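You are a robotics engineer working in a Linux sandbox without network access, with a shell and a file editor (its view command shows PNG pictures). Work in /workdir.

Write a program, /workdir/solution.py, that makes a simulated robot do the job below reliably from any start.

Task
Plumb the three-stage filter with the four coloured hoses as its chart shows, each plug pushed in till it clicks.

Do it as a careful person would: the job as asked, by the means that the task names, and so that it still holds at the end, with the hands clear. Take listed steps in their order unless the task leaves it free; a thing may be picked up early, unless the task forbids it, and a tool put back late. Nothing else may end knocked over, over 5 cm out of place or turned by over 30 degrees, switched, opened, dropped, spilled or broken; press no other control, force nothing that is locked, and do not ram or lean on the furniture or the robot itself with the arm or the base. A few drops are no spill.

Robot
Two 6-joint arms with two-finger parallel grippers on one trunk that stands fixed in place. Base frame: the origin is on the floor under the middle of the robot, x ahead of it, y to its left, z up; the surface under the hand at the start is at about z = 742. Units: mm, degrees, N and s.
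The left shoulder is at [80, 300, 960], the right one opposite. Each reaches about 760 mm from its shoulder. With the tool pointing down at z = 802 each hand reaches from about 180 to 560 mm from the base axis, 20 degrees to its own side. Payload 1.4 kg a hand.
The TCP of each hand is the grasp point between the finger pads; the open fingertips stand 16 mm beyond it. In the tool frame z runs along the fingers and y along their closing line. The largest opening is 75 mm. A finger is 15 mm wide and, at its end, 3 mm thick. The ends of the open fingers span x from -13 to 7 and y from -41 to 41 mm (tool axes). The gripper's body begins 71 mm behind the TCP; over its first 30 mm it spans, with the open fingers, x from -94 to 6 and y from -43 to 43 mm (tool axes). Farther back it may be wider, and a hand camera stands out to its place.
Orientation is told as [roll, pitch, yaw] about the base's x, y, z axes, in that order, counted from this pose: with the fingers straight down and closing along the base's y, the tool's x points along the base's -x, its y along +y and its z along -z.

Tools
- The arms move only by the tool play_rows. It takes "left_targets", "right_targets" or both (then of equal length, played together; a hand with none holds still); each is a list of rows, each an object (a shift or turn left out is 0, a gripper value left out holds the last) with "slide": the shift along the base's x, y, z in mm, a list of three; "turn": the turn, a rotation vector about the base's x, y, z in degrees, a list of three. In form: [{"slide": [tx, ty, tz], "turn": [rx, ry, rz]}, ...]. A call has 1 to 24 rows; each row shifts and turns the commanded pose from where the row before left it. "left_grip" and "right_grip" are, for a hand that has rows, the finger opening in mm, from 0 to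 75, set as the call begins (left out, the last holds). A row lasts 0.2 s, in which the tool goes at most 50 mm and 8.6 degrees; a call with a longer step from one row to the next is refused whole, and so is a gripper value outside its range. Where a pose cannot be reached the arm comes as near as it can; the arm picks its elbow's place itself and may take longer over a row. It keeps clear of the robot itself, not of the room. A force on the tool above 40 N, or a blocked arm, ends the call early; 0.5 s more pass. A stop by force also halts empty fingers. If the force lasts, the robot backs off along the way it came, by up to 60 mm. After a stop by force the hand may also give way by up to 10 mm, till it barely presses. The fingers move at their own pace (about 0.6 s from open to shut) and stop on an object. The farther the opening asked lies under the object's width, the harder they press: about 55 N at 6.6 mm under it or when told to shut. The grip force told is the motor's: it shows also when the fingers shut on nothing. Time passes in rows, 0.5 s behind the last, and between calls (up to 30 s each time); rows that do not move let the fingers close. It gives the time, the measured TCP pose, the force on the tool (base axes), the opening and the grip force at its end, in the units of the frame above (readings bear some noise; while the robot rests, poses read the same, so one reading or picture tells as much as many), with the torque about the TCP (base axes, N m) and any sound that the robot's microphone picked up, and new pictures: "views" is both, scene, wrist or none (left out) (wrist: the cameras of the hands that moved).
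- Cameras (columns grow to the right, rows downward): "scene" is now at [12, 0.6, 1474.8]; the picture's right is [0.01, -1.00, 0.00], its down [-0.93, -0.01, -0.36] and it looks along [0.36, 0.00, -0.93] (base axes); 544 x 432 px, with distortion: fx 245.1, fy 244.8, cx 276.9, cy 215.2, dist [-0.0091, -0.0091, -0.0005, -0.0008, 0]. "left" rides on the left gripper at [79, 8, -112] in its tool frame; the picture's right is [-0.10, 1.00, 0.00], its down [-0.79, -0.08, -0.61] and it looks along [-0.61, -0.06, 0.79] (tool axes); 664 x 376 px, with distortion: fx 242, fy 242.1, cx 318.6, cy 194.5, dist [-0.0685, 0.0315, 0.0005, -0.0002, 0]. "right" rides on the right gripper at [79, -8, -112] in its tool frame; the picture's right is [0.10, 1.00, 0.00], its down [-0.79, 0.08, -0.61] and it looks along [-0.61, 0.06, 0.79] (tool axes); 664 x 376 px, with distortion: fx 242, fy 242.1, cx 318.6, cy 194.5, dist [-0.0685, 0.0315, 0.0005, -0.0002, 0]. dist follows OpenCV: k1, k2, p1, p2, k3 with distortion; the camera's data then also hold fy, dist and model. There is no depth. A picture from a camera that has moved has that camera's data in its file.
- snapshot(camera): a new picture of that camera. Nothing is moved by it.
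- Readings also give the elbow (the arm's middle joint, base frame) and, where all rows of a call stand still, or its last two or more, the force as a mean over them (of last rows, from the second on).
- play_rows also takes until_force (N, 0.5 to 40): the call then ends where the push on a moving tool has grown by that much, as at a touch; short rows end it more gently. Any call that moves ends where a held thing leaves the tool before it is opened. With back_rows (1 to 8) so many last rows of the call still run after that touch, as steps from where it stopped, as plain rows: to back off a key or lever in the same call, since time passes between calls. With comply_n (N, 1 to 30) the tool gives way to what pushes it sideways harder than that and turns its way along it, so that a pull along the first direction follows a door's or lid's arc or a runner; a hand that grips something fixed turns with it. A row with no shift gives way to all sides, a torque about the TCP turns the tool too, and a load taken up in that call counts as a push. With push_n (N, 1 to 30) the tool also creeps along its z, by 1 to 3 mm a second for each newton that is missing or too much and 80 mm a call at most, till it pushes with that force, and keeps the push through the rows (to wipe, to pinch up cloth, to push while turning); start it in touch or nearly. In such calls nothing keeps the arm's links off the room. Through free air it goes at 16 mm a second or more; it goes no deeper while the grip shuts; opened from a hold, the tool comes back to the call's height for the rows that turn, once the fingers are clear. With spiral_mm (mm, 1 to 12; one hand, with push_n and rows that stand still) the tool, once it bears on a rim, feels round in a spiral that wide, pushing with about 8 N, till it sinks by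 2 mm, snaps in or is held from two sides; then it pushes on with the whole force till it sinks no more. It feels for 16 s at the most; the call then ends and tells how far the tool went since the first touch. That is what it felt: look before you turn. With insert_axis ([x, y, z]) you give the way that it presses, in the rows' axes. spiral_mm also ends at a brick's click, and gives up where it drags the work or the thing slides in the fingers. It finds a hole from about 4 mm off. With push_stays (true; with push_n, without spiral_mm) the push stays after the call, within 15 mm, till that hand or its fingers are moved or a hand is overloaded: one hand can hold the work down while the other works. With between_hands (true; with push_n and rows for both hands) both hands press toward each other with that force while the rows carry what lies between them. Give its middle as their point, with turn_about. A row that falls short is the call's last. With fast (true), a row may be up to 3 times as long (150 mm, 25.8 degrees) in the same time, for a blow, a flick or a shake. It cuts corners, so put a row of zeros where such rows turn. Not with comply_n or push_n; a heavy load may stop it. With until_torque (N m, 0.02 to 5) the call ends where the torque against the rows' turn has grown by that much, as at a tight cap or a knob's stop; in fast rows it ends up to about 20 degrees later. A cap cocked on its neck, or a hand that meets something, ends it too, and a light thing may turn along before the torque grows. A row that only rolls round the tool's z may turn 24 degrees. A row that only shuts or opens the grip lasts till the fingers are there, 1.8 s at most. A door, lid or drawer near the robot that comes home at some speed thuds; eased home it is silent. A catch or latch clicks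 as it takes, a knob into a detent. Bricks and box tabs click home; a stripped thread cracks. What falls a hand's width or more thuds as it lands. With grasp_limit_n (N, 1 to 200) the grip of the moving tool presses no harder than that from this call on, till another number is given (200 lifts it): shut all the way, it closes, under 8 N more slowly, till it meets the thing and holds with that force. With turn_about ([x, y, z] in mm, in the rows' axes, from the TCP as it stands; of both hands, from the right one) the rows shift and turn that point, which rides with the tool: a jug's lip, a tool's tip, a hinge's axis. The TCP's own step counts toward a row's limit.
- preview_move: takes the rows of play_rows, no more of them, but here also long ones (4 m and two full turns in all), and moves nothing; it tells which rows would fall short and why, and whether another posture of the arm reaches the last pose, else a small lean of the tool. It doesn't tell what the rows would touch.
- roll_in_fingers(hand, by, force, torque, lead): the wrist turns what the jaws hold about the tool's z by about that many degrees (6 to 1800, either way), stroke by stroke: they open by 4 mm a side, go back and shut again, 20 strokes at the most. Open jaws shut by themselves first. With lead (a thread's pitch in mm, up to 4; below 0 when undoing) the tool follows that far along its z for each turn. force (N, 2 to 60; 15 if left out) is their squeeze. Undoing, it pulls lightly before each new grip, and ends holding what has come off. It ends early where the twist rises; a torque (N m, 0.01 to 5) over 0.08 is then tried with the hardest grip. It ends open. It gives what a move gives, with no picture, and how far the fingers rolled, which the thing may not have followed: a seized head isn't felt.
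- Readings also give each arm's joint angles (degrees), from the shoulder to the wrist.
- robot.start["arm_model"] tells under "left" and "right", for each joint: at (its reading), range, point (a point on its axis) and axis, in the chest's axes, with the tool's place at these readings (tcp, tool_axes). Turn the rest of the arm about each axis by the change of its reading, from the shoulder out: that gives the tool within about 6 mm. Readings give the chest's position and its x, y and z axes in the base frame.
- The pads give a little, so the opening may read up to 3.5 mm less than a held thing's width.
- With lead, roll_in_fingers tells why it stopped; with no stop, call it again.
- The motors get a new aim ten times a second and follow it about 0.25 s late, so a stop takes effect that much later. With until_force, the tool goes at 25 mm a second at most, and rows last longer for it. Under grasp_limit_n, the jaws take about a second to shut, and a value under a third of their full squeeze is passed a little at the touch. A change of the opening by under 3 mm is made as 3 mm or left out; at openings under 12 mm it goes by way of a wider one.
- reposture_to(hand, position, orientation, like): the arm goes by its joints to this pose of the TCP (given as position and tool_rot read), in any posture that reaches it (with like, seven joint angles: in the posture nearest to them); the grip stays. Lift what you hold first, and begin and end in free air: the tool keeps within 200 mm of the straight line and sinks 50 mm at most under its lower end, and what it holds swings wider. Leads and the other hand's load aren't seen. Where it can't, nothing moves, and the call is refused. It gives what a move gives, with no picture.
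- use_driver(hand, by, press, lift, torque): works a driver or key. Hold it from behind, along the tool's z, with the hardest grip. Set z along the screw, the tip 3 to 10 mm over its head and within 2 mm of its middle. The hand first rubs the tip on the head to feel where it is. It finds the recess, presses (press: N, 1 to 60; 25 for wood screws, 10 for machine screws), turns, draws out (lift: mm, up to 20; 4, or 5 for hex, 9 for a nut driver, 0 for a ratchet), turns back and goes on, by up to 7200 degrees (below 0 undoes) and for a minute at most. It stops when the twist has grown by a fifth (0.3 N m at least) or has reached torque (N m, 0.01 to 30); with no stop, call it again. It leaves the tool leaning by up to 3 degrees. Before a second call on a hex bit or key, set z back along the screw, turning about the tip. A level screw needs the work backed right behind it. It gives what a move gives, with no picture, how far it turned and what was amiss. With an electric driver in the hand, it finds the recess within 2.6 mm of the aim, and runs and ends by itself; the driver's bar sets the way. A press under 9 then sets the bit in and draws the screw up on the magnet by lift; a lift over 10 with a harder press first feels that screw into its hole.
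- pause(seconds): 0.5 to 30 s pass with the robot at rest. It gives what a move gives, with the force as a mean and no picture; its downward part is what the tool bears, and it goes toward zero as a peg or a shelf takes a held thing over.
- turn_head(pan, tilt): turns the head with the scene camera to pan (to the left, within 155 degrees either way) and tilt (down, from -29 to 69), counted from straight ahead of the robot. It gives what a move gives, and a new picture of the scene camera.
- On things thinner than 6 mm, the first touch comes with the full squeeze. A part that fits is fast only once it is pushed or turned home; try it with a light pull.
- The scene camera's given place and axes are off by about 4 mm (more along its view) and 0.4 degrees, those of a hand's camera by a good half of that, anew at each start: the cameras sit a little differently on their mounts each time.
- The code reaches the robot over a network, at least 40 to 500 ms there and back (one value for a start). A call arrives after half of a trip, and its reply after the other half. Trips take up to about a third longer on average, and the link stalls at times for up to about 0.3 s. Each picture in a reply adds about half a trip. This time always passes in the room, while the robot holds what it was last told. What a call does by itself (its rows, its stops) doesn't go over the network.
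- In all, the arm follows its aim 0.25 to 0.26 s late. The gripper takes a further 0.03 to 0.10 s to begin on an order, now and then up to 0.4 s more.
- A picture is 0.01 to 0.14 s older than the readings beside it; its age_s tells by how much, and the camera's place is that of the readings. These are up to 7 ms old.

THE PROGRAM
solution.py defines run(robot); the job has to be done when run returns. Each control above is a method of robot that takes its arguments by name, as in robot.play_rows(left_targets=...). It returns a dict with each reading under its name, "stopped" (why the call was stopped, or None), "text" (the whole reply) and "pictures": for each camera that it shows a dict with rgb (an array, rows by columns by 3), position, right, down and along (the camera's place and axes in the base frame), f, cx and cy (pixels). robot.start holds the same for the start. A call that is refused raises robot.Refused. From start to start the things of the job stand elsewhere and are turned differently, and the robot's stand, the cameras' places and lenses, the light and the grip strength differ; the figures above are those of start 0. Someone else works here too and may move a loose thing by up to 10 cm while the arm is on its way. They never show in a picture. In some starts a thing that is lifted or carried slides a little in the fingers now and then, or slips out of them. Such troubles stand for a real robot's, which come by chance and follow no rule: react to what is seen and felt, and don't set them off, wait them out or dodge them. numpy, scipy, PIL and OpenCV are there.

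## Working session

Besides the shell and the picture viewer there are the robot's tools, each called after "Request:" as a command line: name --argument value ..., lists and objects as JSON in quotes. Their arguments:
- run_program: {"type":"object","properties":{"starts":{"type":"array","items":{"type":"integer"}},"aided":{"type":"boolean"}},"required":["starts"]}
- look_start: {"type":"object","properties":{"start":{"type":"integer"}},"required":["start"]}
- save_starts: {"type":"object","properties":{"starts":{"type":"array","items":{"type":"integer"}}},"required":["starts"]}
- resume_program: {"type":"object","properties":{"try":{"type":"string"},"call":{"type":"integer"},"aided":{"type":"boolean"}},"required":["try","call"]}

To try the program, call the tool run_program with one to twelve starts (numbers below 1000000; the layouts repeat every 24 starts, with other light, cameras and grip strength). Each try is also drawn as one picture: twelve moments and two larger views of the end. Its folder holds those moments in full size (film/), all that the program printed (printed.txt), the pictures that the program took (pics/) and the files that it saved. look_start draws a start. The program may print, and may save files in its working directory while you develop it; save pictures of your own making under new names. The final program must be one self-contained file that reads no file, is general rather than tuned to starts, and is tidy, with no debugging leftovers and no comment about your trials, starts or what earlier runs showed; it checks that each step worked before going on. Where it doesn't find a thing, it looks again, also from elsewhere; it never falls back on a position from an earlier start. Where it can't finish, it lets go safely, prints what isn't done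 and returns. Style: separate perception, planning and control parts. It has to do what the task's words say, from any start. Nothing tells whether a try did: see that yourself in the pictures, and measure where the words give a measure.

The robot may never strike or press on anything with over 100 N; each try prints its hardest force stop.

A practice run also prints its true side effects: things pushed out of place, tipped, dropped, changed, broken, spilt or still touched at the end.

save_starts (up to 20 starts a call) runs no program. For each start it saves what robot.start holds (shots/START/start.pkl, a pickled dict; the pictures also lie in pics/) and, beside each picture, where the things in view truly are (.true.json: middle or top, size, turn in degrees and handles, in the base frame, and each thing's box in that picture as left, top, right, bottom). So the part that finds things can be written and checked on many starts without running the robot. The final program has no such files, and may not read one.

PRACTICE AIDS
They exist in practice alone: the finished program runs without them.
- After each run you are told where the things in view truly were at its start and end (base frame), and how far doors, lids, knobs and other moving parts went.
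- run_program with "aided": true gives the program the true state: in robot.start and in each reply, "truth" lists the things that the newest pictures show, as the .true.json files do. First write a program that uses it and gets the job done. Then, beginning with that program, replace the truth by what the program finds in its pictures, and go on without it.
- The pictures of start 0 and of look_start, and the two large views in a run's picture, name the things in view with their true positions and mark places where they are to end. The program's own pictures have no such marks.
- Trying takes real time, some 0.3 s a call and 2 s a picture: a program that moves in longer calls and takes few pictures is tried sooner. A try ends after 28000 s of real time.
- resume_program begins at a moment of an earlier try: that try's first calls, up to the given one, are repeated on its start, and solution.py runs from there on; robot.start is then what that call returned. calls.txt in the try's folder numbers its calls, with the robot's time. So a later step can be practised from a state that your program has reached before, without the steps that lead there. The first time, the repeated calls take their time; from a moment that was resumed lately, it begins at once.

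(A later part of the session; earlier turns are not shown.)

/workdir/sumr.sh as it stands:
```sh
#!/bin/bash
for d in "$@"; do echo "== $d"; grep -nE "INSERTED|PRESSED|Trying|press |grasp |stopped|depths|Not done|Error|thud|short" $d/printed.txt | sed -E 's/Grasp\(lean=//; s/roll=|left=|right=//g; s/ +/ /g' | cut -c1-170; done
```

Request:
run_program --starts '[0,1,8,9]' --aided true

```text
start 0: the program ran to its end; ended at 873 s after 580 calls; force stops 1, the hardest at 40 N; side effects: none; picture: runs/014_start0/film.png
truly, at the start (base frame, mm): red hose middle [234.0, 62.0, 746.0]; red hose plug middle [328.0, 98.0, 749.0], turned 94.0 degrees; red hose plug middle [332.0, 38.0, 749.0], turned 94.0 degrees; yellow hose middle [274.0, 296.0, 748.0]; yellow hose plug middle [365.0, 332.0, 749.0], turned 95.0 degrees; yellow hose plug middle [370.0, 301.0, 750.0], turned 110.0 degrees; green hose middle [276.0, -59.0, 746.0]; green hose plug middle [372.0, -89.0, 749.0], turned 55.0 degrees; green hose plug middle [338.0, -138.0, 749.0], turned 55.0 degrees; blue hose middle [253.0, 236.0, 748.0]; blue hose plug middle [351.0, 223.0, 750.0], turned 65.0 degrees; blue hose plug middle [334.0, 176.0, 749.0], turned 70.0 degrees; knurled nut middle [375.0, -405.0, 890.0], turned -90.0 degrees; spray guard middle [375.0, -405.0, 872.0], turned -90.0 degrees; black disc middle [375.0, -405.0, 868.0], turned -90.0 degrees; scaled disc middle [315.0, -275.0, 750.0], turned -90.0 degrees
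truly, at the end (base frame, mm): red hose middle [321.0, 266.0, 858.0]; red hose plug middle [416.0, 300.0, 870.0], turned 90.0 degrees; red hose plug middle [416.0, 237.0, 869.0], turned 91.0 degrees; yellow hose middle [320.0, 163.0, 867.0]; yellow hose plug middle [416.0, 132.0, 870.0], turned -90.0 degrees; yellow hose plug middle [416.0, 193.0, 870.0], turned -90.0 degrees; green hose middle [320.0, 55.0, 857.0]; green hose plug middle [416.0, 87.0, 869.0], turned 92.0 degrees; green hose plug middle [416.0, 27.0, 869.0], turned 90.0 degrees; blue hose middle [322.0, -47.0, 852.0]; blue hose plug middle [416.0, -17.0, 869.0], turned 89.0 degrees; blue hose plug middle [416.0, -80.0, 869.0], turned 90.0 degrees; knurled nut middle [375.0, -405.0, 890.0], turned -90.0 degrees; spray guard middle [375.0, -405.0, 872.0], turned -90.0 degrees; black disc middle [375.0, -405.0, 868.0], turned -90.0 degrees; scrap tray middle [285.0, -550.0, 756.0], turned -90.0 degrees
847.1 l 9 [375.3, 299.2, 887.8] [-3.1, -41.6, 1.8] F [-0.9, 0.7, 0.0] gap 14.5 55.7   
565 None snapshot left [([397.0, 300.0, 870.0], 90.0, 89), ([416.0, 237.0, 869.0], 91.0, 91)] 
    look True 9 [  0.8   1.1 -10. ] [2.4 2.8 0. ]
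    held [-29.7  -0.   33.9] [-78.9  -0.1  61.4] -0.03 [398.  300.2 869.6] yaw -0.2 rise 1.0 sc 0.75 tip [ -5.3 190.3   0.5]
566 850.0 l 11 [384.3, 298.9, 888.7] [-3.1, -42.0, 1.8] F [-2.9, -0.2, -1.1] gap 14.5 55.0   
567 852.0 l 7 [390.8, 299.5, 889.6] [-2.8, -42.6, 1.7] F [-9.7, 0.4, -1.7] gap 14.5 55.1   
568 None snapshot left [([410.0, 300.0, 870.0], 90.0, 88), ([416.0, 237.0, 869.0], 91.0, 91)] 
    look True 8 [ -2.    0.3 -11.1] [2.7 3.4 0.2]
    held [-29.4   0.   34.2] [-79.    0.1  61.3] -0.01 [410.8 299.9 870.1] yaw 0.1 rise 1.4 sc 0.65 tip [  7.5 190.3   1.2]
569 855.7 l 15 [393.0, 298.2, 888.9] [-2.6, -42.3, 1.5] F [-9.1, 1.8, 2.4] gap 14.5 54.6   
    press 17 17.64 
570 859.8 l 18 [394.6, 299.3, 889.2] [-2.5, -41.9, 1.5] F [-8.0, -0.9, -1.0] gap 14.5 54.6   
    press 22 18.9 
571 862.0 l 20 [394.9, 299.3, 887.9] [-2.4, -41.6, 1.3] F [-0.6, 0.0, -3.4] gap 14.5 54.5 stopped in row 8 (left hand): the arm was blocked; the commanded pose is now the measured one snap 
    press 26 19.57 snap
572 None snapshot left [([416.0, 300.0, 870.0], 90.0, 89), ([416.0, 237.0, 869.0], 91.0, 91)] 
    look True 8 [ 0.4  0.5 -9.5] [2.7 2.8 0.2]
    held [-29.5   0.1  34.2] [-78.3   0.3  62.2] 0.02 [417.2 300.  870.2] yaw 0.1 rise 0.3 sc 0.68 tip [ 13.9 190.4   0.8]
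573 863.0 l 1 [395.0, 299.3, 888.0] [-2.7, -42.1, 1.5] F [-0.8, 0.3, -2.2] gap 14.5 55.1   
574 863.9 l 1 [395.0, 299.5, 887.9] [-2.7, -42.1, 1.5] F [1.2, 0.2, -0.1] gap 32.3 0.2   
575 865.0 l 3 [391.4, 299.0, 926.4] [-2.9, -42.7, 1.5] F [0.2, -0.3, -2.9] gap 32.3 0.1   
    INSERTED 0 True
576 866.4 l 4 [356.2, 215.6, 952.6] [-3.7, -28.0, 1.2] F [-3.1, 1.9, -1.9] gap 74.9 0.0   
577 None snapshot left [([416.0, 300.0, 870.0], 90.0, 89), ([416.0, 237.0, 869.0], 91.0, 91)] 
    look True 14 [-0.9  5.7 -6.7] [ 3.8  1.8 -0.4]
578 868.9 l 8 [354.2, -0.7, 947.1] [-4.7, -26.7, 2.2] F [-3.2, 4.1, -2.1] gap 74.9 0.1   
579 None snapshot left [([416.0, 300.0, 870.0], 90.0, 89), ([416.0, 237.0, 869.0], 91.0, 91)] 
    look True 12 [ 3.1 11.4 -6.9] [ 5.4 -0.2 -0.8]
    depths {6: [13.4], 7: [13.7], 5: [13.8, 13.3], 4: [12.5, 13.4], 3: [13.4, 13.4], 2: [14.0, 14.0], 1: [13.1], 0: [13.8]}
580 873.1 l 16 [256.3, 506.3, 986.0] [-3.6, -21.4, 42.4] F [-0.8, -3.5, -1.5] gap 74.9 0.1

start 1: the program ran to its end; ended at 720 s after 405 calls; force stops 0; side effects: none; picture: runs/014_start1/film.png
truly, at the start (base frame, mm): red hose middle [303.0, -163.0, 746.0]; red hose plug middle [386.0, -107.0, 749.0], turned 106.0 degrees; red hose plug middle [406.0, -164.0, 749.0], turned 106.0 degrees; yellow hose middle [299.0, 89.0, 746.0]; yellow hose plug middle [398.0, 108.0, 749.0], turned 83.0 degrees; yellow hose plug middle [392.0, 48.0, 749.0], turned 84.0 degrees; green hose middle [261.0, -245.0, 746.0]; green hose plug middle [360.0, -225.0, 749.0], turned 85.0 degrees; green hose plug middle [356.0, -276.0, 749.0], turned 88.0 degrees; blue hose middle [307.0, -32.0, 746.0]; blue hose plug middle [405.0, -6.0, 749.0], turned 87.0 degrees; blue hose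 plug middle [402.0, -66.0, 749.0], turned 88.0 degrees; scaled disc middle [365.0, -475.0, 750.0], turned -90.0 degrees; short divider middle [615.0, 413.0, 771.0], turned 0.0 degrees; long divider middle [615.0, 447.0, 771.0], turned 0.0 degrees; short divider middle [615.0, 481.0, 771.0], turned 0.0 degrees
truly, at the end (base frame, mm): red hose middle [370.0, 68.0, 860.0]; red hose plug middle [466.0, 100.0, 870.0], turned 90.0 degrees; red hose plug middle [466.0, 37.0, 869.0], turned 90.0 degrees; yellow hose middle [370.0, -38.0, 858.0]; yellow hose plug middle [466.0, -7.0, 870.0], turned 90.0 degrees; yellow hose plug middle [466.0, -68.0, 869.0], turned 90.0 degrees; green hose middle [370.0, -142.0, 855.0]; green hose plug middle [466.0, -112.0, 869.0], turned 90.0 degrees; green hose plug middle [465.0, -173.0, 869.0], turned 90.0 degrees; blue hose middle [371.0, -247.0, 857.0]; blue hose plug middle [466.0, -217.0, 869.0], turned 90.0 degrees; blue hose plug middle [466.0, -280.0, 869.0], turned 91.0 degrees; knurled nut middle [425.0, -605.0, 890.0], turned -90.0 degrees; spray guard middle [425.0, -605.0, 872.0], turned -90.0 degrees; black disc middle [425.0, -605.0, 868.0], turned -90.0 degrees; scaled disc middle [365.0, -475.0, 750.0], turned -90.0 degrees
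.4] gap 14.5 55.8   
388 685.0 l 5 [429.4, 97.1, 877.7] [-1.8, -32.2, 0.6] F [-2.0, 1.0, 0.0] gap 14.5 56.5   
389 686.8 l 5 [430.7, 98.1, 876.4] [-2.3, -32.0, 1.2] F [-1.4, 0.9, 0.5] gap 14.5 55.9   
390 None snapshot left [([449.0, 100.0, 870.0], 90.0, 90), ([466.0, 37.0, 869.0], 90.0, 90)] 
    look True 10 [-1.9 -0.5  0.2] [ 1.7 -0.9 -0.3]
    held [-31.8   0.   28.7] [-84.2   0.1  54. ] -0.0 [448.5  97.5 869.8] yaw -0.3 rise 0.2 sc 0.77 tip [ -3.8 190.5   0.4]
391 690.3 l 11 [438.1, 98.6, 877.7] [-2.1, -31.6, 1.1] F [-4.7, 1.0, -1.7] gap 14.5 55.6   
392 692.5 l 7 [445.2, 99.5, 878.4] [-2.1, -32.2, 1.4] F [-15.2, 3.5, -2.8] gap 14.5 55.9   
393 None snapshot left [([460.0, 100.0, 870.0], 90.0, 88), ([466.0, 37.0, 869.0], 90.0, 90)] 
    look True 9 [-4.2 -2.4 -0.7] [ 1.8 -0.2 -0.8]
    held [-31.5  -0.   28.9] [-84.1  -0.   54. ] 0.03 [460.6  97.  870.3] yaw -0.5 rise -0.2 sc 0.74 tip [  8.3 190.    0.7]
394 696.7 l 15 [446.1, 99.3, 878.0] [-1.9, -32.0, 1.1] F [-10.6, 0.8, 1.5] gap 14.5 56.3   
    press 17 15.45 
395 701.1 l 18 [450.3, 98.9, 878.1] [-2.3, -32.3, 1.4] F [-6.6, -0.2, -0.1] gap 14.5 55.8  snap 
    press 22 19.61 snap
396 None snapshot left [([466.0, 100.0, 870.0], 90.0, 89), ([466.0, 37.0, 869.0], 90.0, 90)] 
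    look True 8 [-3.9 -1.6 -0.4] [ 1.9 -0.4 -0.6]
    held [-31.4   0.   29. ] [-83.9   0.   54.4] 0.04 [466.   97.2 870.4] yaw -0.5 rise -0.2 sc 0.67 tip [ 13.7 190.3   0.8]
397 703.1 l 4 [447.9, 97.1, 877.2] [-2.3, -31.9, 0.9] F [2.7, 0.0, 1.0] gap 14.5 55.6   
398 704.3 l 1 [447.9, 97.2, 877.1] [-2.2, -31.8, 0.9] F [0.1, -0.3, 0.0] gap 31.7 0.0   
399 705.8 l 3 [442.5, 100.5, 912.0] [-1.8, -31.2, 0.7] F [-0.6, 1.6, -3.1] gap 31.7 0.1   
    INSERTED 0 True
400 707.4 l 4 [406.8, 13.4, 946.3] [-2.6, -24.8, 1.2] F [-1.9, 1.5, -2.3] gap 75.0 0.0   
401 None snapshot left [([466.0, 100.0, 870.0], 90.0, 88), ([466.0, 37.0, 869.0], 90.0, 90)] 
    look True 13 [-2.1 -0.4 -1.6] [ 2.  -1.3 -0.4]
402 712.2 l 17 [263.7, 520.0, 979.3] [-0.4, -22.7, 40.8] F [-1.1, -3.9, -3.0] gap 75.0 0.0   
403 715.8 r 12 [396.1, -190.2, 947.1] [2.9, -25.8, -1.2] F [-3.8, -2.4, -1.2] gap 75.0 0.0   
404 None snapshot right [([466.0, 100.0, 870.0], 90.0, 88), ([466.0, 37.0, 869.0], 90.0, 90)] 
    look True 11 [ 1.3 -6.5 -5.6] [-1.6  1.2 -0.6]
    depths {6: [13.7], 7: [13.4], 5: [12.3, 12.3], 4: [13.2, 13.5], 3: [13.4, 13.8], 2: [13.9, 13.8], 1: [13.6], 0: [14.0]}
405 719.6 r 12 [256.7, -512.7, 984.0] [1.8, -25.2, -39.9] F [1.5, -2.4, 0.9] gap 75.0 0.0

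start 8: the program ran to its end; ended at 588 s after 341 calls; force stops 0; side effects: none; picture: runs/014_start8/film.png
truly, at the start (base frame, mm): red hose middle [297.0, 32.0, 748.0]; red hose plug middle [374.0, -28.0, 750.0], turned 36.0 degrees; red hose plug middle [347.0, -52.0, 749.0], turned 47.0 degrees; yellow hose middle [268.0, 230.0, 746.0]; yellow hose plug middle [369.0, 224.0, 749.0], turned 69.0 degrees; yellow hose plug middle [348.0, 168.0, 749.0], turned 69.0 degrees; green hose middle [312.0, -160.0, 746.0]; green hose plug middle [410.0, -188.0, 749.0], turned 57.0 degrees; green hose plug middle [377.0, -238.0, 749.0], turned 57.0 degrees; blue hose middle [326.0, 80.0, 748.0]; blue hose plug middle [419.0, 103.0, 749.0], turned 89.0 degrees; blue hose plug middle [422.0, 84.0, 750.0], turned 107.0 degrees; scaled disc middle [365.0, -375.0, 750.0], turned -90.0 degrees; knurled nut middle [425.0, -505.0, 890.0], turned -90.0 degrees; spray guard middle [425.0, -505.0, 872.0], turned -90.0 degrees; black disc middle [425.0, -505.0, 868.0], turned -90.0 degrees
truly, at the end (base frame, mm): red hose middle [371.0, 168.0, 858.0]; red hose plug middle [466.0, 200.0, 869.0], turned 90.0 degrees; red hose plug middle [466.0, 137.0, 869.0], turned 90.0 degrees; yellow hose middle [370.0, 62.0, 859.0]; yellow hose plug middle [466.0, 93.0, 870.0], turned 90.0 degrees; yellow hose plug middle [466.0, 32.0, 869.0], turned 90.0 degrees; green hose middle [370.0, -43.0, 859.0]; green hose plug middle [466.0, -12.0, 870.0], turned 90.0 degrees; green hose plug middle [466.0, -73.0, 869.0], turned 90.0 degrees; blue hose middle [370.0, -148.0, 865.0]; blue hose plug middle [466.0, -180.0, 869.0], turned -90.0 degrees; blue hose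 plug middle [466.0, -117.0, 869.0], turned -90.0 degrees; knurled nut middle [425.0, -505.0, 890.0], turned -90.0 degrees; spray guard middle [425.0, -505.0, 872.0], turned -90.0 degrees; black disc middle [425.0, -505.0, 868.0], turned -90.0 degrees; scaled disc middle [365.0, -375.0, 750.0], turned -90.0 degrees
.6 55.8   
324 553.2 l 5 [433.7, 201.4, 872.1] [2.3, -33.9, -1.2] F [-1.9, 0.5, -1.2] gap 14.6 55.6   
325 555.0 l 5 [435.6, 202.0, 869.6] [2.8, -32.7, -1.4] F [-3.7, 1.1, 0.4] gap 14.6 56.1   
326 None snapshot left [([451.0, 200.0, 869.0], 89.0, 93), ([466.0, 137.0, 870.0], 90.0, 90)] 
    look True 10 [-7.7 -3.   6.8] [-2.2 -2.9 -0.1]
    held [-31.   -0.   30.4] [-81.5  -0.   58. ] -0.11 [448.3 199.  869.7] yaw 0.1 rise 0.2 sc 0.68 tip [ -1.4 190.3   0.3]
327 558.5 l 11 [441.1, 202.3, 871.3] [3.1, -32.1, -1.7] F [0.1, -0.3, -0.8] gap 14.6 55.6   
328 560.8 l 8 [447.7, 202.6, 871.1] [2.9, -33.0, -1.5] F [-12.3, 0.9, 0.0] gap 14.6 56.2   
329 None snapshot left [([461.0, 200.0, 869.0], 90.0, 91), ([466.0, 137.0, 869.0], 90.0, 90)] 
    look True 8 [-10.   -3.8   6.1] [-2.  -2.3 -0.3]
    held [-30.6   0.   30.7] [-81.4   0.   58.1] 0.08 [457.9 198.9 869.9] yaw -0.2 rise -0.2 sc 0.61 tip [  8.2 190.1   0.3]
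330 565.1 l 15 [448.5, 202.6, 870.9] [2.7, -33.0, -1.4] F [-9.3, 0.7, -0.5] gap 14.6 56.6   
    press 17 12.91 
331 569.4 l 18 [453.0, 202.5, 870.9] [2.7, -33.5, -1.3] F [-2.9, -0.2, 0.6] gap 14.6 56.1  snap 
    press 22 16.9 snap
332 None snapshot left [([466.0, 200.0, 869.0], 90.0, 91), ([466.0, 137.0, 869.0], 90.0, 90)] 
    look True 8 [-9.7 -3.5  6.4] [-2.  -2.4 -0.3]
    held [-30.4  -0.1  30.9] [-81.2  -0.2  58.4] -0.0 [463.5 199.1 870. ] yaw -0.1 rise 0.2 sc 0.61 tip [ 13.8 190.3   0.6]
333 571.9 l 6 [450.8, 201.4, 870.2] [2.7, -32.7, -1.7] F [1.1, 0.1, -0.3] gap 14.6 55.8   
334 573.0 l 1 [451.1, 201.6, 870.0] [2.7, -32.7, -1.6] F [-1.0, -0.1, 1.0] gap 32.5 0.1   
335 574.4 l 3 [443.9, 203.3, 904.8] [2.9, -31.9, -1.8] F [3.1, -0.3, -2.0] gap 32.5 0.1   
    INSERTED 0 True
336 576.1 l 4 [410.8, 116.0, 937.3] [1.8, -23.4, -0.8] F [-5.4, 3.1, -1.6] gap 75.0 0.1   
337 None snapshot left [([466.0, 200.0, 869.0], 90.0, 90), ([466.0, 137.0, 869.0], 90.0, 90)] 
    look True 14 [-9.1 -4.8  4.1] [-2.4 -2.5  0.4]
338 580.3 l 14 [267.9, 522.7, 974.6] [4.1, -24.1, 38.1] F [1.4, 0.9, 1.2] gap 75.0 0.1   
339 584.1 r 14 [405.6, -90.5, 951.0] [5.0, -26.9, -4.0] F [1.4, 1.2, -0.6] gap 74.7 0.1   
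340 None snapshot right [([466.0, 200.0, 869.0], 90.0, 90), ([466.0, 137.0, 869.0], 90.0, 90)] 
    look True 14 [-3.8 -9.3 -5.1] [-3.1  1.6  1.3]
    depths {6: [13.8], 7: [13.2], 5: [13.7, 14.1], 4: [13.5, 14.4], 3: [13.9, 13.8], 2: [14.1, 13.9], 1: [13.5], 0: [13.7]}
341 588.3 r 14 [264.2, -508.1, 984.3] [3.2, -23.8, -42.7] F [-2.2, 3.4, -2.3] gap 74.7 0.0

start 9: the program ran to its end; ended at 627 s after 378 calls; force stops 0; side effects: none; picture: runs/014_start9/film.png
truly, at the start (base frame, mm): red hose middle [323.0, 6.0, 746.0]; red hose plug middle [422.0, 27.0, 749.0], turned 85.0 degrees; red hose plug middle [416.0, -33.0, 749.0], turned 85.0 degrees; yellow hose middle [229.0, 177.0, 747.0]; yellow hose plug middle [289.0, 255.0, 750.0], turned 127.0 degrees; yellow hose plug middle [304.0, 234.0, 750.0], turned 144.0 degrees; green hose middle [285.0, -75.0, 746.0]; green hose plug middle [385.0, -91.0, 749.0], turned 64.0 degrees; green hose plug middle [358.0, -145.0, 749.0], turned 64.0 degrees; blue hose middle [244.0, 141.0, 749.0]; blue hose plug middle [347.0, 121.0, 749.0], turned 62.0 degrees; blue hose plug middle [303.0, 56.0, 750.0], turned 53.0 degrees; scaled disc middle [365.0, -325.0, 750.0], turned -90.0 degrees; knurled nut middle [425.0, -455.0, 890.0], turned -90.0 degrees; spray guard middle [425.0, -455.0, 872.0], turned -90.0 degrees; black disc middle [425.0, -455.0, 868.0], turned -90.0 degrees
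truly, at the end (base frame, mm): red hose middle [277.0, 394.0, 744.0]; red hose plug middle [379.0, 423.0, 748.0], turned 88.0 degrees; red hose plug middle [364.0, 334.0, 748.0], turned 74.0 degrees; yellow hose middle [365.0, 87.0, 823.0]; yellow hose plug middle [466.0, 82.0, 870.0], turned 82.0 degrees; yellow hose plug middle [449.0, 112.0, 752.0], turned 0.0 degrees; green hose middle [371.0, 8.0, 858.0]; green hose plug middle [466.0, 38.0, 870.0], turned 90.0 degrees; green hose plug middle [466.0, -23.0, 869.0], turned 90.0 degrees; blue hose middle [371.0, -99.0, 859.0]; blue hose plug middle [466.0, -67.0, 869.0], turned 90.0 degrees; blue hose plug middle [466.0, -130.0, 870.0], turned 90.0 degrees; knurled nut middle [425.0, -455.0, 890.0], turned -90.0 degrees; spray guard middle [425.0, -455.0, 872.0], turned -90.0 degrees; black disc middle [425.0, -455.0, 868.0], turned -90.0 degrees; scrap tray middle [335.0, -600.0, 756.0], turned -90.0 degrees
5] gap 75.0 0.0   
365 None snapshot left [([466.0, 82.0, 870.0], 82.0, 90), ([449.0, 112.0, 752.0], 0.0, 72)] 
    look True 11 [ 3.8  1.8 -3.8] [1.6 1.4 0.4]
    survey [451.1 106.8 753.4] yaw 15.1 rise -23.3 sc 0.73
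    room (np.float64(35.0), np.float64(35.0))
Trying again: the second yellow plug lies where it cannot be grasped.
366 604.6 l 14 [255.1, 513.3, 982.2] [-2.0, -25.0, 40.3] F [-0.3, -2.3, 0.1] gap 75.0 0.0   
367 None snapshot scene [([466.0, 82.0, 870.0], 82.0, 90), ([449.0, 112.0, 752.0], 0.0, 72)] 
    places {'yellow': [-51.0, 42.0]}
368 608.1 l 14 [324.0, 100.4, 929.0] [-1.9, -19.2, 1.0] F [-0.2, 1.4, 1.0] gap 75.0 0.2   
369 None snapshot left [([466.0, 82.0, 870.0], 82.0, 90), ([449.0, 112.0, 752.0], 0.0, 72)] 
    look True 10 [ 3.4  1.7 -3.8] [1.5 1.3 0.4]
    survey [451.6 106.9 752.9] yaw 15.5 rise -21.8 sc 0.83
    room (np.float64(35.0), np.float64(35.0))
Trying again: the second yellow plug lies where it cannot be grasped.
370 612.0 l 14 [259.3, 512.2, 984.4] [-1.9, -25.3, 39.9] F [1.2, 1.5, 1.8] gap 75.0 0.1   
371 None snapshot scene [([466.0, 82.0, 870.0], 82.0, 90), ([449.0, 112.0, 752.0], 0.0, 72)] 
    places {'yellow': [-51.0, 42.0]}
372 615.6 l 14 [321.9, 99.1, 930.5] [-1.7, -19.4, 1.1] F [-1.2, 3.1, 0.5] gap 75.0 0.0   
373 None snapshot left [([466.0, 82.0, 870.0], 82.0, 90), ([449.0, 112.0, 752.0], 0.0, 72)] 
    look True 11 [ 3.4  1.7 -4.1] [1.5 1.3 0.3]
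    survey [451.3 106.8 753.1] yaw 15.3 rise -22.6 sc 0.74
    room (np.float64(35.0), np.float64(35.0))
Trying again: the second yellow plug lies where it cannot be grasped.
374 619.5 l 14 [255.9, 514.8, 982.2] [-1.7, -25.2, 40.0] F [-1.0, -2.8, -2.8] gap 75.0 0.1   
375 None snapshot scene [([466.0, 82.0, 870.0], 82.0, 90), ([449.0, 112.0, 752.0], 0.0, 72)] 
    places {'yellow': [-51.0, 42.0]}
376 623.0 l 14 [325.8, 97.2, 928.8] [-2.0, -19.2, 0.9] F [-1.5, 3.5, -1.3] gap 75.0 0.1   
377 None snapshot left [([466.0, 82.0, 870.0], 82.0, 90), ([449.0, 112.0, 752.0], 0.0, 72)] 
    look True 11 [ 3.1  1.4 -4.3] [1.5 1.3 0.4]
    survey [451.  106.9 753.5] yaw 15.8 rise -23.7 sc 0.77
    room (np.float64(35.0), np.float64(35.0))
Trying again: the second yellow plug lies where it cannot be grasped.
378 627.0 l 14 [257.9, 514.6, 984.5] [-1.7, -25.1, 40.5] F [-0.7, -2.7, -2.4] gap 75.0 0.0   
Not done: the red plug for port 1 from the left is not in.
Not done: the red plug for port 2 from the left is not in.
Not done: the yellow plug for port 3 from the left is not in.
```

```bash
cd /workdir; ./sumr.sh runs/014_start0 runs/014_start1 | grep -v "press "
```

```text
== runs/014_start0
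14: grasp 2.78 left [ -96.2 -12.3 -120.1] yaw 3.7 rise -0.0 sc 1.10 20, 0, 19.0, 19.0)
49: grasp 0.0 right [ -51.9 -198.7 -119.5] yaw -34.8 rise 0.3 sc 1.08 35, 0, 19.0, 19.0)
74:41 60.0 r 5 [312.5, 105.6, 825.9] [2.3, -36.7, -4.3] F [-1.3, -5.6, 1.1] gap 14.2 54.9 hed as far as the arm can: row 1 (row 1: the arm would meet the robot's body; sh
90: grasp 0.0 left [ -73.7 113.8 -119.4] yaw -23.3 rise -3.6 sc 1.07 35, 0, 19.0, 19.0)
157: INSERTED 6 True
163: grasp 6.35 right [ -51.6 -217.9 -114.5] yaw -26.1 rise -28.9 sc 0.64 35, -30, 19.0, 10.0)
235: INSERTED 7 True
245: grasp 6.83 left [-103.6 -97.1 -119.8] yaw -18.5 rise -1.5 sc 1.10 20, 0, 19.0, 19.0)
308: INSERTED 5 True
314: grasp 2.98 left [ -65.1 21.2 -115.3] yaw 35.3 rise -27.0 sc 1.09 42, 20, 13.0, 19.0)
374: INSERTED 4 True
384: grasp 4.16 left [-110. 122.2 -120. ] yaw 78.3 rise -0.0 sc 1.05 35, 0, 19.0, 19.0)
444:243 377.3 l 6 [404.5, 121.2, 901.4] [-10.2, -45.8, 10.5] F [-0.2, 0.2, -0.4] gap 0.0 42.7 stopped in row 5 (left hand): the held thing left the tool; the commanded po
445:Trying again: the fingers hold no plug (opening 0 mm).
459: grasp 0.86 left [ -61. 126.1 -119.8] yaw 43.7 rise 0.0 sc 1.07 35, 0, 19.0, 19.0)
498: grasp 7.72 left [-103.7 68.5 -119.9] yaw -7.2 rise -0.0 sc 1.10 10, 0, 19.0, 19.0)
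548:297 454.7 l 20 [385.1, 129.2, 885.2] [-3.9, -2.6, 1.8] F [-0.7, -0.4, -0.2] gap 14.5 54.5 stopped in row 8 (left hand): the arm was blocked (hand on something outside
550:298 457.1 l 23 [373.2, 134.1, 883.2] [-2.8, -2.0, 1.8] F [-1.6, -0.9, 0.6] gap 14.5 54.6 stopped in row 10 (left hand): the arm was blocked; the commanded pose is now
552:299 459.3 l 24 [371.8, 135.5, 878.7] [-2.4, -3.9, 1.2] F [-1.6, -1.7, 0.7] gap 14.5 54.8 stopped in row 9 (left hand): the arm was blocked; the commanded pose is now 
616:Trying again: the plug did not go into its port.
633: grasp 3.81 left [ -90.9 26.8 -119.8] yaw 6.4 rise 0.2 sc 1.07 20, 10, 16.0, 19.0)
686:378 570.6 l 20 [397.8, 126.2, 889.4] [-5.0, -19.8, 2.5] F [-0.5, -0.4, -4.0] gap 14.5 55.3 stopped in row 8 (left hand): the arm was blocked; the commanded pose is no
688:379 572.9 l 22 [401.6, 126.2, 889.4] [-5.1, -20.7, 2.8] F [-0.9, -2.4, -4.2] gap 14.5 54.6 stopped in row 9 (left hand): the arm was blocked (hand on something outsid
696: INSERTED 3 True
702: grasp 4.85 left [ -71.8 122.8 -113.1] yaw 33.4 rise -34.1 sc 0.90 35, 30, 10.0, 19.0)
761: INSERTED 2 True
771: grasp 2.78 left [-109.2 274.9 -119.1] yaw -14.6 rise -7.0 sc 1.05 20, 0, 19.0, 19.0)
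788:Trying again: a finger came down on something.
798: grasp 3.19 left [-109.1 274.7 -119.4] yaw -14.8 rise -4.8 sc 1.10 20, 0, 19.0, 19.0)
817:Trying again: the fingers hold no plug (opening 0 mm).
835: grasp 3.19 left [-109.1 274.8 -119.1] yaw -14.4 rise -6.6 sc 1.02 20, 10, 16.0, 19.0)
880:469 699.0 l 18 [401.8, 234.6, 889.0] [-3.6, -19.4, 2.2] F [-0.1, -0.5, -3.5] gap 14.5 55.1 stopped in row 9 (left hand): the arm was blocked; the commanded pose is no
888: INSERTED 1 True
894: grasp 0.0 left [ -90.6 247.1 -114.4] yaw 48.8 rise -30.4 sc 1.10 35, 0, 19.0, 19.0)
950:508 759.2 l 20 [372.5, 298.5, 879.5] [-2.7, -40.8, 2.0] F [-1.3, 0.3, -0.1] gap 14.5 55.2 stopped in row 9 (left hand): the arm was blocked; the commanded pose is now
952:509 761.8 l 23 [376.5, 298.5, 869.2] [-3.0, -41.5, 2.0] F [-1.4, 0.7, 0.4] gap 14.5 55.2 stopped in row 11 (left hand): the arm was blocked; the commanded pose is now
954:510 764.2 l 24 [375.9, 298.3, 871.4] [-3.1, -41.6, 2.2] F [-3.2, 0.8, 1.0] gap 14.5 54.6 stopped in row 10 (left hand): the arm was blocked; the commanded pose is now
987:530 802.0 l 20 [376.0, 298.3, 884.8] [-2.4, -32.4, 1.4] F [-1.2, -0.2, 1.1] gap 14.5 55.3 stopped in row 7 (left hand): the arm was blocked; the commanded pose is now
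989:531 804.5 l 23 [392.0, 299.2, 880.4] [-3.1, -37.1, 1.9] F [-1.2, -0.3, 0.1] gap 14.9 54.9 stopped in row 11 (left hand): the arm was blocked; the commanded pose is no
991:532 806.6 l 23 [391.0, 299.2, 880.2] [-3.2, -34.4, 1.8] F [-2.4, 1.0, 0.5] gap 14.9 55.3 stopped in row 8 (left hand): the force on the tool passed its limit at 40 N 
995:Trying again: the plug is not seen in the fingers.
1017: grasp 3.02 left [ -60. 226.8 -114.5] yaw 19.3 rise -29.2 sc 0.68 42, 20, 13.0, 19.0)
1067:571 862.0 l 20 [394.9, 299.3, 887.9] [-2.4, -41.6, 1.3] F [-0.6, 0.0, -3.4] gap 14.5 54.5 stopped in row 8 (left hand): the arm was blocked; the commanded pose is no
1075: INSERTED 0 True
1082: depths {6: [13.4], 7: [13.7], 5: [13.8, 13.3], 4: [12.5, 13.4], 3: [13.4, 13.4], 2: [14.0, 14.0], 1: [13.1], 0: [13.8]}
== runs/014_start1
14: grasp 0.0 left [ -75.9 197.9 -119.8] yaw -6.1 rise -1.3 sc 1.10 35, 0, 19.0, 19.0)
48: grasp 0.0 right [ -88.3 -17.4 -119.9] yaw 16.1 rise -1.1 sc 1.10 35, 0, 19.0, 19.0)
82: grasp 0.0 right [-114.6 -134.6 -119.9] yaw -4.4 rise -0.0 sc 1.09 35, 0, 19.0, 19.0)
121: grasp 0.83 right [ -71.3 83.9 -118.8] yaw -0.6 rise -6.6 sc 1.04 35, 0, 11.5, 19.0)
172:94 167.3 r 20 [447.4, -215.3, 886.1] [1.9, -32.3, -0.5] F [-1.0, 1.2, -3.1] gap 14.3 56.3 stopped in row 8 (right hand): the arm was blocked; the commanded pose is no
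180: INSERTED 6 True
186: grasp 0.4 right [ -66.8 -229.7 -115.1] yaw -35.4 rise -27.5 sc 1.03 35, -10, 19.0, 16.0)
250: INSERTED 7 True
260: grasp 2.17 right [-100.5 -93.9 -119.2] yaw -13.5 rise -5.8 sc 1.02 42, 10, 16.0, 19.0)
325: INSERTED 5 True
331: grasp 0.71 right [ -83.1 32.6 -116.1] yaw 47.0 rise -24.2 sc 1.07 35, 10, 16.0, 19.0)
383:210 373.5 r 22 [434.7, -106.6, 872.0] [4.0, -47.2, -2.8] F [0.5, 0.8, -1.6] gap 14.5 56.1 stopped in row 10 (right hand): the arm was blocked; the commanded pose is n
391: INSERTED 4 False
411: PRESSED 4 False
427: PRESSED 4 True
437: grasp 0.0 left [-104.8 291.9 -119.1] yaw -10.6 rise -6.6 sc 1.02 35, 0, 19.0, 19.0)
497: INSERTED 3 True
503: grasp 0.7 left [ -79.5 137.9 -116.4] yaw 46.6 rise -23.4 sc 1.10 35, 10, 16.0, 19.0)
562: INSERTED 2 True
572: grasp 2.11 left [ -98.5 116.1 -119.4] yaw -13.5 rise -3.5 sc 1.07 42, 10, 16.0, 19.0)
633: INSERTED 1 True
639: grasp 0.39 left [ -72. 236.1 -113.4] yaw 35.8 rise -33.4 sc 0.79 35, 10, 16.0, 19.0)
717: INSERTED 0 True
725: depths {6: [13.7], 7: [13.4], 5: [12.3, 12.3], 4: [13.2, 13.5], 3: [13.4, 13.8], 2: [13.9, 13.8], 1: [13.6], 0: [14.0]}
```

```bash
cd /workdir; ./sumr.sh runs/014_start8 runs/014_start9 | grep -v "press " | head -70; grep -h "press .*snap" runs/014*/printed.txt | awk '{printf "%s ",$2}'
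```

```text
== runs/014_start8
14: grasp 0.0 left [ -99.9 -37.6 -119.9] yaw -53.7 rise 0.0 sc 1.10 35, 0, 19.0, 15.5)
55: grasp 0.0 right [ -64.3 -197.2 -119.7] yaw -32.6 rise 0.0 sc 1.08 35, 0, 19.0, 19.0)
87: grasp 0.0 right [-140.4 95. -120.2] yaw 50.9 rise 0.0 sc 1.02 35, 0, 19.0, 19.0)
151: INSERTED 6 True
157: grasp 1.9 right [ -63.7 -223. -113.1] yaw -29.2 rise -33.6 sc 0.71 35, -20, 19.0, 13.0)
214: INSERTED 7 True
224: grasp 3.04 right [-106.2 -96.1 -119.9] yaw -14.0 rise -0.0 sc 1.10 42, 10, 16.0, 19.0)
285: INSERTED 5 True
291: grasp 1.63 right [ -78.7 34.1 -114.7] yaw 43.9 rise -28.6 sc 1.09 42, 10, 16.0, 19.0)
354: INSERTED 4 True
364: grasp 0.0 left [-126.6 158.3 -120. ] yaw -21.1 rise -0.0 sc 1.10 35, 0, 19.0, 19.0)
419: INSERTED 3 True
425: grasp 3.31 left [ -66.9 126.7 -115.5] yaw 36.6 rise -26.3 sc 1.10 42, 20, 13.0, 19.0)
491: INSERTED 2 True
501: grasp 0.0 left [-100.8 292.7 -119.3] yaw -10.7 rise -6.6 sc 0.97 35, 0, 19.0, 19.0)
560: INSERTED 1 True
566: grasp 0.39 left [ -67.9 232.5 -114.8] yaw 37.3 rise -29.0 sc 1.10 35, 10, 16.0, 19.0)
618: INSERTED 0 True
626: depths {6: [13.8], 7: [13.2], 5: [13.7, 14.1], 4: [13.5, 14.4], 3: [13.9, 13.8], 2: [14.1, 13.9], 1: [13.5], 0: [13.7]}
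== runs/014_start9
14: grasp 0.0 left [ -52.5 -33.1 -119.9] yaw -5.1 rise -0.0 sc 1.10 35, 0, 19.0, 19.0)
49: grasp 0.0 right [ -89.9 -150.6 -119.3] yaw -26.8 rise 1.5 sc 1.07 35, 0, 19.0, 19.0)
82: grasp 1.5 left [-127.9 61.4 -119.9] yaw -27.9 rise 0.0 sc 1.10 35, 0, 19.0, 19.0)
104:58 97.0 l 21 [362.0, -103.4, 1005.6] [-2.0, -36.3, 1.6] F [-2.8, 8.1, -3.7] gap 14.7 57.1 thud 
149: INSERTED 6 True
155: grasp 3.4 right [ -61.9 -227.2 -113. ] yaw -32.0 rise -34.0 sc 0.51 35, -20, 19.0, 13.0)
220: INSERTED 7 True
230: grasp 1.45 left [-101.1 -87.3 -119.7] yaw -8.2 rise -1.7 sc 1.10 35, 10, 16.0, 19.0)
292: INSERTED 5 True
298: grasp 1.9 left [ -75.4 30.5 -115. ] yaw 41.8 rise -27.7 sc 1.10 35, 20, 13.0, 19.0)
363: INSERTED 4 True
391: grasp 2.1 right [-217.6 155.1 -118.6] yaw 68.0 rise 6.8 sc 1.08 42, 0, 19.0, 19.0)
450: INSERTED 3 True
456:Trying again: the second yellow plug lies where it cannot be grasped.
465:Trying again: the second yellow plug lies where it cannot be grasped.
474:Trying again: the second yellow plug lies where it cannot be grasped.
483:Trying again: the second yellow plug lies where it cannot be grasped.
492:Trying again: the second yellow plug lies where it cannot be grasped.
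501:Trying again: the second yellow plug lies where it cannot be grasped.
510:Trying again: the second yellow plug lies where it cannot be grasped.
519:Trying again: the second yellow plug lies where it cannot be grasped.
528:Trying again: the second yellow plug lies where it cannot be grasped.
537:Trying again: the second yellow plug lies where it cannot be grasped.
546:Trying again: the second yellow plug lies where it cannot be grasped.
555:Trying again: the second yellow plug lies where it cannot be grasped.
564:Trying again: the second yellow plug lies where it cannot be grasped.
573:Trying again: the second yellow plug lies where it cannot be grasped.
582:Trying again: the second yellow plug lies where it cannot be grasped.
591:Trying again: the second yellow plug lies where it cannot be grasped.
600:Trying again: the second yellow plug lies where it cannot be grasped.
609:Trying again: the second yellow plug lies where it cannot be grasped.
618:Trying again: the second yellow plug lies where it cannot be grasped.
627:Trying again: the second yellow plug lies where it cannot be grasped.
636:Trying again: the second yellow plug lies where it cannot be grasped.
645:Trying again: the second yellow plug lies where it cannot be grasped.
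654:Trying again: the second yellow plug lies where it cannot be grasped.
663:Trying again: the second yellow plug lies where it cannot be grasped.
672:Trying again: the second yellow plug lies where it cannot be grasped.
681:Trying again: the second yellow plug lies where it cannot be grasped.
690:Trying again: the second yellow plug lies where it cannot be grasped.
699:Trying again: the second yellow plug lies where it cannot be grasped.
708:Trying again: the second yellow plug lies where it cannot be grasped.
717:Trying again: the second yellow plug lies where it cannot be grasped.
726:Trying again: the second yellow plug lies where it cannot be grasped.
735:Trying again: the second yellow plug lies where it cannot be grasped.
744:Trying again: the second yellow plug lies where it cannot be grasped.
746:Not done: the red plug for port 1 from the left is not in.
747:Not done: the red plug for port 2 from the left is not in.
748:Not done: the yellow plug for port 3 from the left is not in.
22 28.5 22 22 28.5 22 22 26 26 26 22 26 22 22 26 22 22 22 22 26 22 26 22 22 22 26 22 22 22 
```

```bash
cd /workdir; ls; wc -l src/*.py; ls runs | tail -20; cat sumr.sh; cat build.py; cat devwrap.py
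```

```text
ba0.py
ba1.pkl
ba1.py
ba2.py
build.py
dev.py
devwrap.py
e0.py
e1.py
e2.py
e3.py
e4.py
e5.py
ed.py
exp_base.py
keep
kin.py
lib.py
marks.pkl
model4.py
mos.py
pics
runs
shots
solution.py
src
start0
sumr.sh
t1.py
t10.py
t11.py
t12.py
t13.py
t14.py
t15.py
t16.py
t17.py
t18.py
t19.py
t2.py
t20.py
t3.py
t4.py
t5.py
t6.py
t7.py
t8.py
t9.py
v
   12 src/00_head.py
   62 src/10_geometry.py
  129 src/20_model.py
   94 src/30_view.py
   81 src/35_scene.py
  144 src/40_locate.py
  248 src/50_plugs.py
  149 src/55_plan.py
  176 src/60_arm.py
  240 src/70_hand.py
  241 src/80_job.py
 1576 total
002_start1
003_start4
004_start4
005_start4
006_start4
007_start4
008_start4
009_start4
010_start4
011_start4
012_start4
013_start4
014_start0
014_start1
014_start8
014_start9
#!/bin/bash
for d in "$@"; do echo "== $d"; grep -nE "INSERTED|PRESSED|Trying|press |grasp |stopped|depths|Not done|Error|thud|short" $d/printed.txt | sed -E 's/Grasp\(lean=//; s/roll=|left=|right=//g; s/ +/ /g' | cut -c1-170; done
import sys,glob,re
src=''.join(open(f).read() for f in sorted(glob.glob('/workdir/src/*.py')))
mode=sys.argv[1]
if mode=='final':
    src=''.join(l for l in src.splitlines(True) if not l.strip().startswith(('trace(','Spy.')))
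    src=src.rstrip()+'\n'
else:
    src+=open('/workdir/devwrap.py').read()
    src+=open(mode).read() if mode!='dev' else '\n_run=run\ndef run(robot): _run(Spy(robot))\n'
open('/workdir/solution.py','w').write(src); compile(src,'solution.py','exec'); print(len(src.splitlines()),'lines')

np.set_printoptions(precision=1, suppress=True, linewidth=200)
def ps(p): return '%s yaw %.1f rise %.1f sc %.2f'%(np.round(p.centre,1),*angles_of(p.direction),p.score)
def trace(*a): print('   ',*[ps(x) if isinstance(x,Plug) else round(float(x),2) if isinstance(x,(float,np.floating)) else x for x in a])
class Spy:
    colour=None
    def __init__(s,robot): s.robot=robot; s.start=robot.start; s.Refused=robot.Refused; s.n=0; s.last=None
    def __getattr__(s,name):
        def call(**k):
            r=getattr(s.robot,name)(**k); s.n+=1; s.last=r
            side='left' if 'left_targets' in k or k.get('camera')=='left' else 'right'
            if name=='play_rows':
                g=lambda n:r[side+'_'+n]
                print(s.n,r['t'],side[0],len(k[side+'_targets']),g('position'),g('tool_rot'),'F',g('force'),'gap',g('finger_gap'),g('finger_force'),r['stopped'] or '',r.get('heard') or '', r['text'][-300:] if 'short' in r['text'] else '')
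            else:
                print(s.n,r.get('t'),name,k.get('camera',''),[(t['centre'],t['yaw'],t['tilt']) for t in r.get('truth',[]) if t['name']==f'{Spy.colour} hose plug'] or '',r.get('heard') or '')
            return r
        return call
def resumed(robot,s):
    import pickle
    st=pickle.load(open(f'/workdir/shots/{s}/start.pkl','rb')); now=robot.start
    robot=Spy(robot); robot.start=st
    A={s:Arm(robot,s) for s in('left','right')}
    U=find_filter(View(st['pictures']['scene']),742)
    for a in A.values(): a.frame=U; a.note(now)
    return robot,A
```

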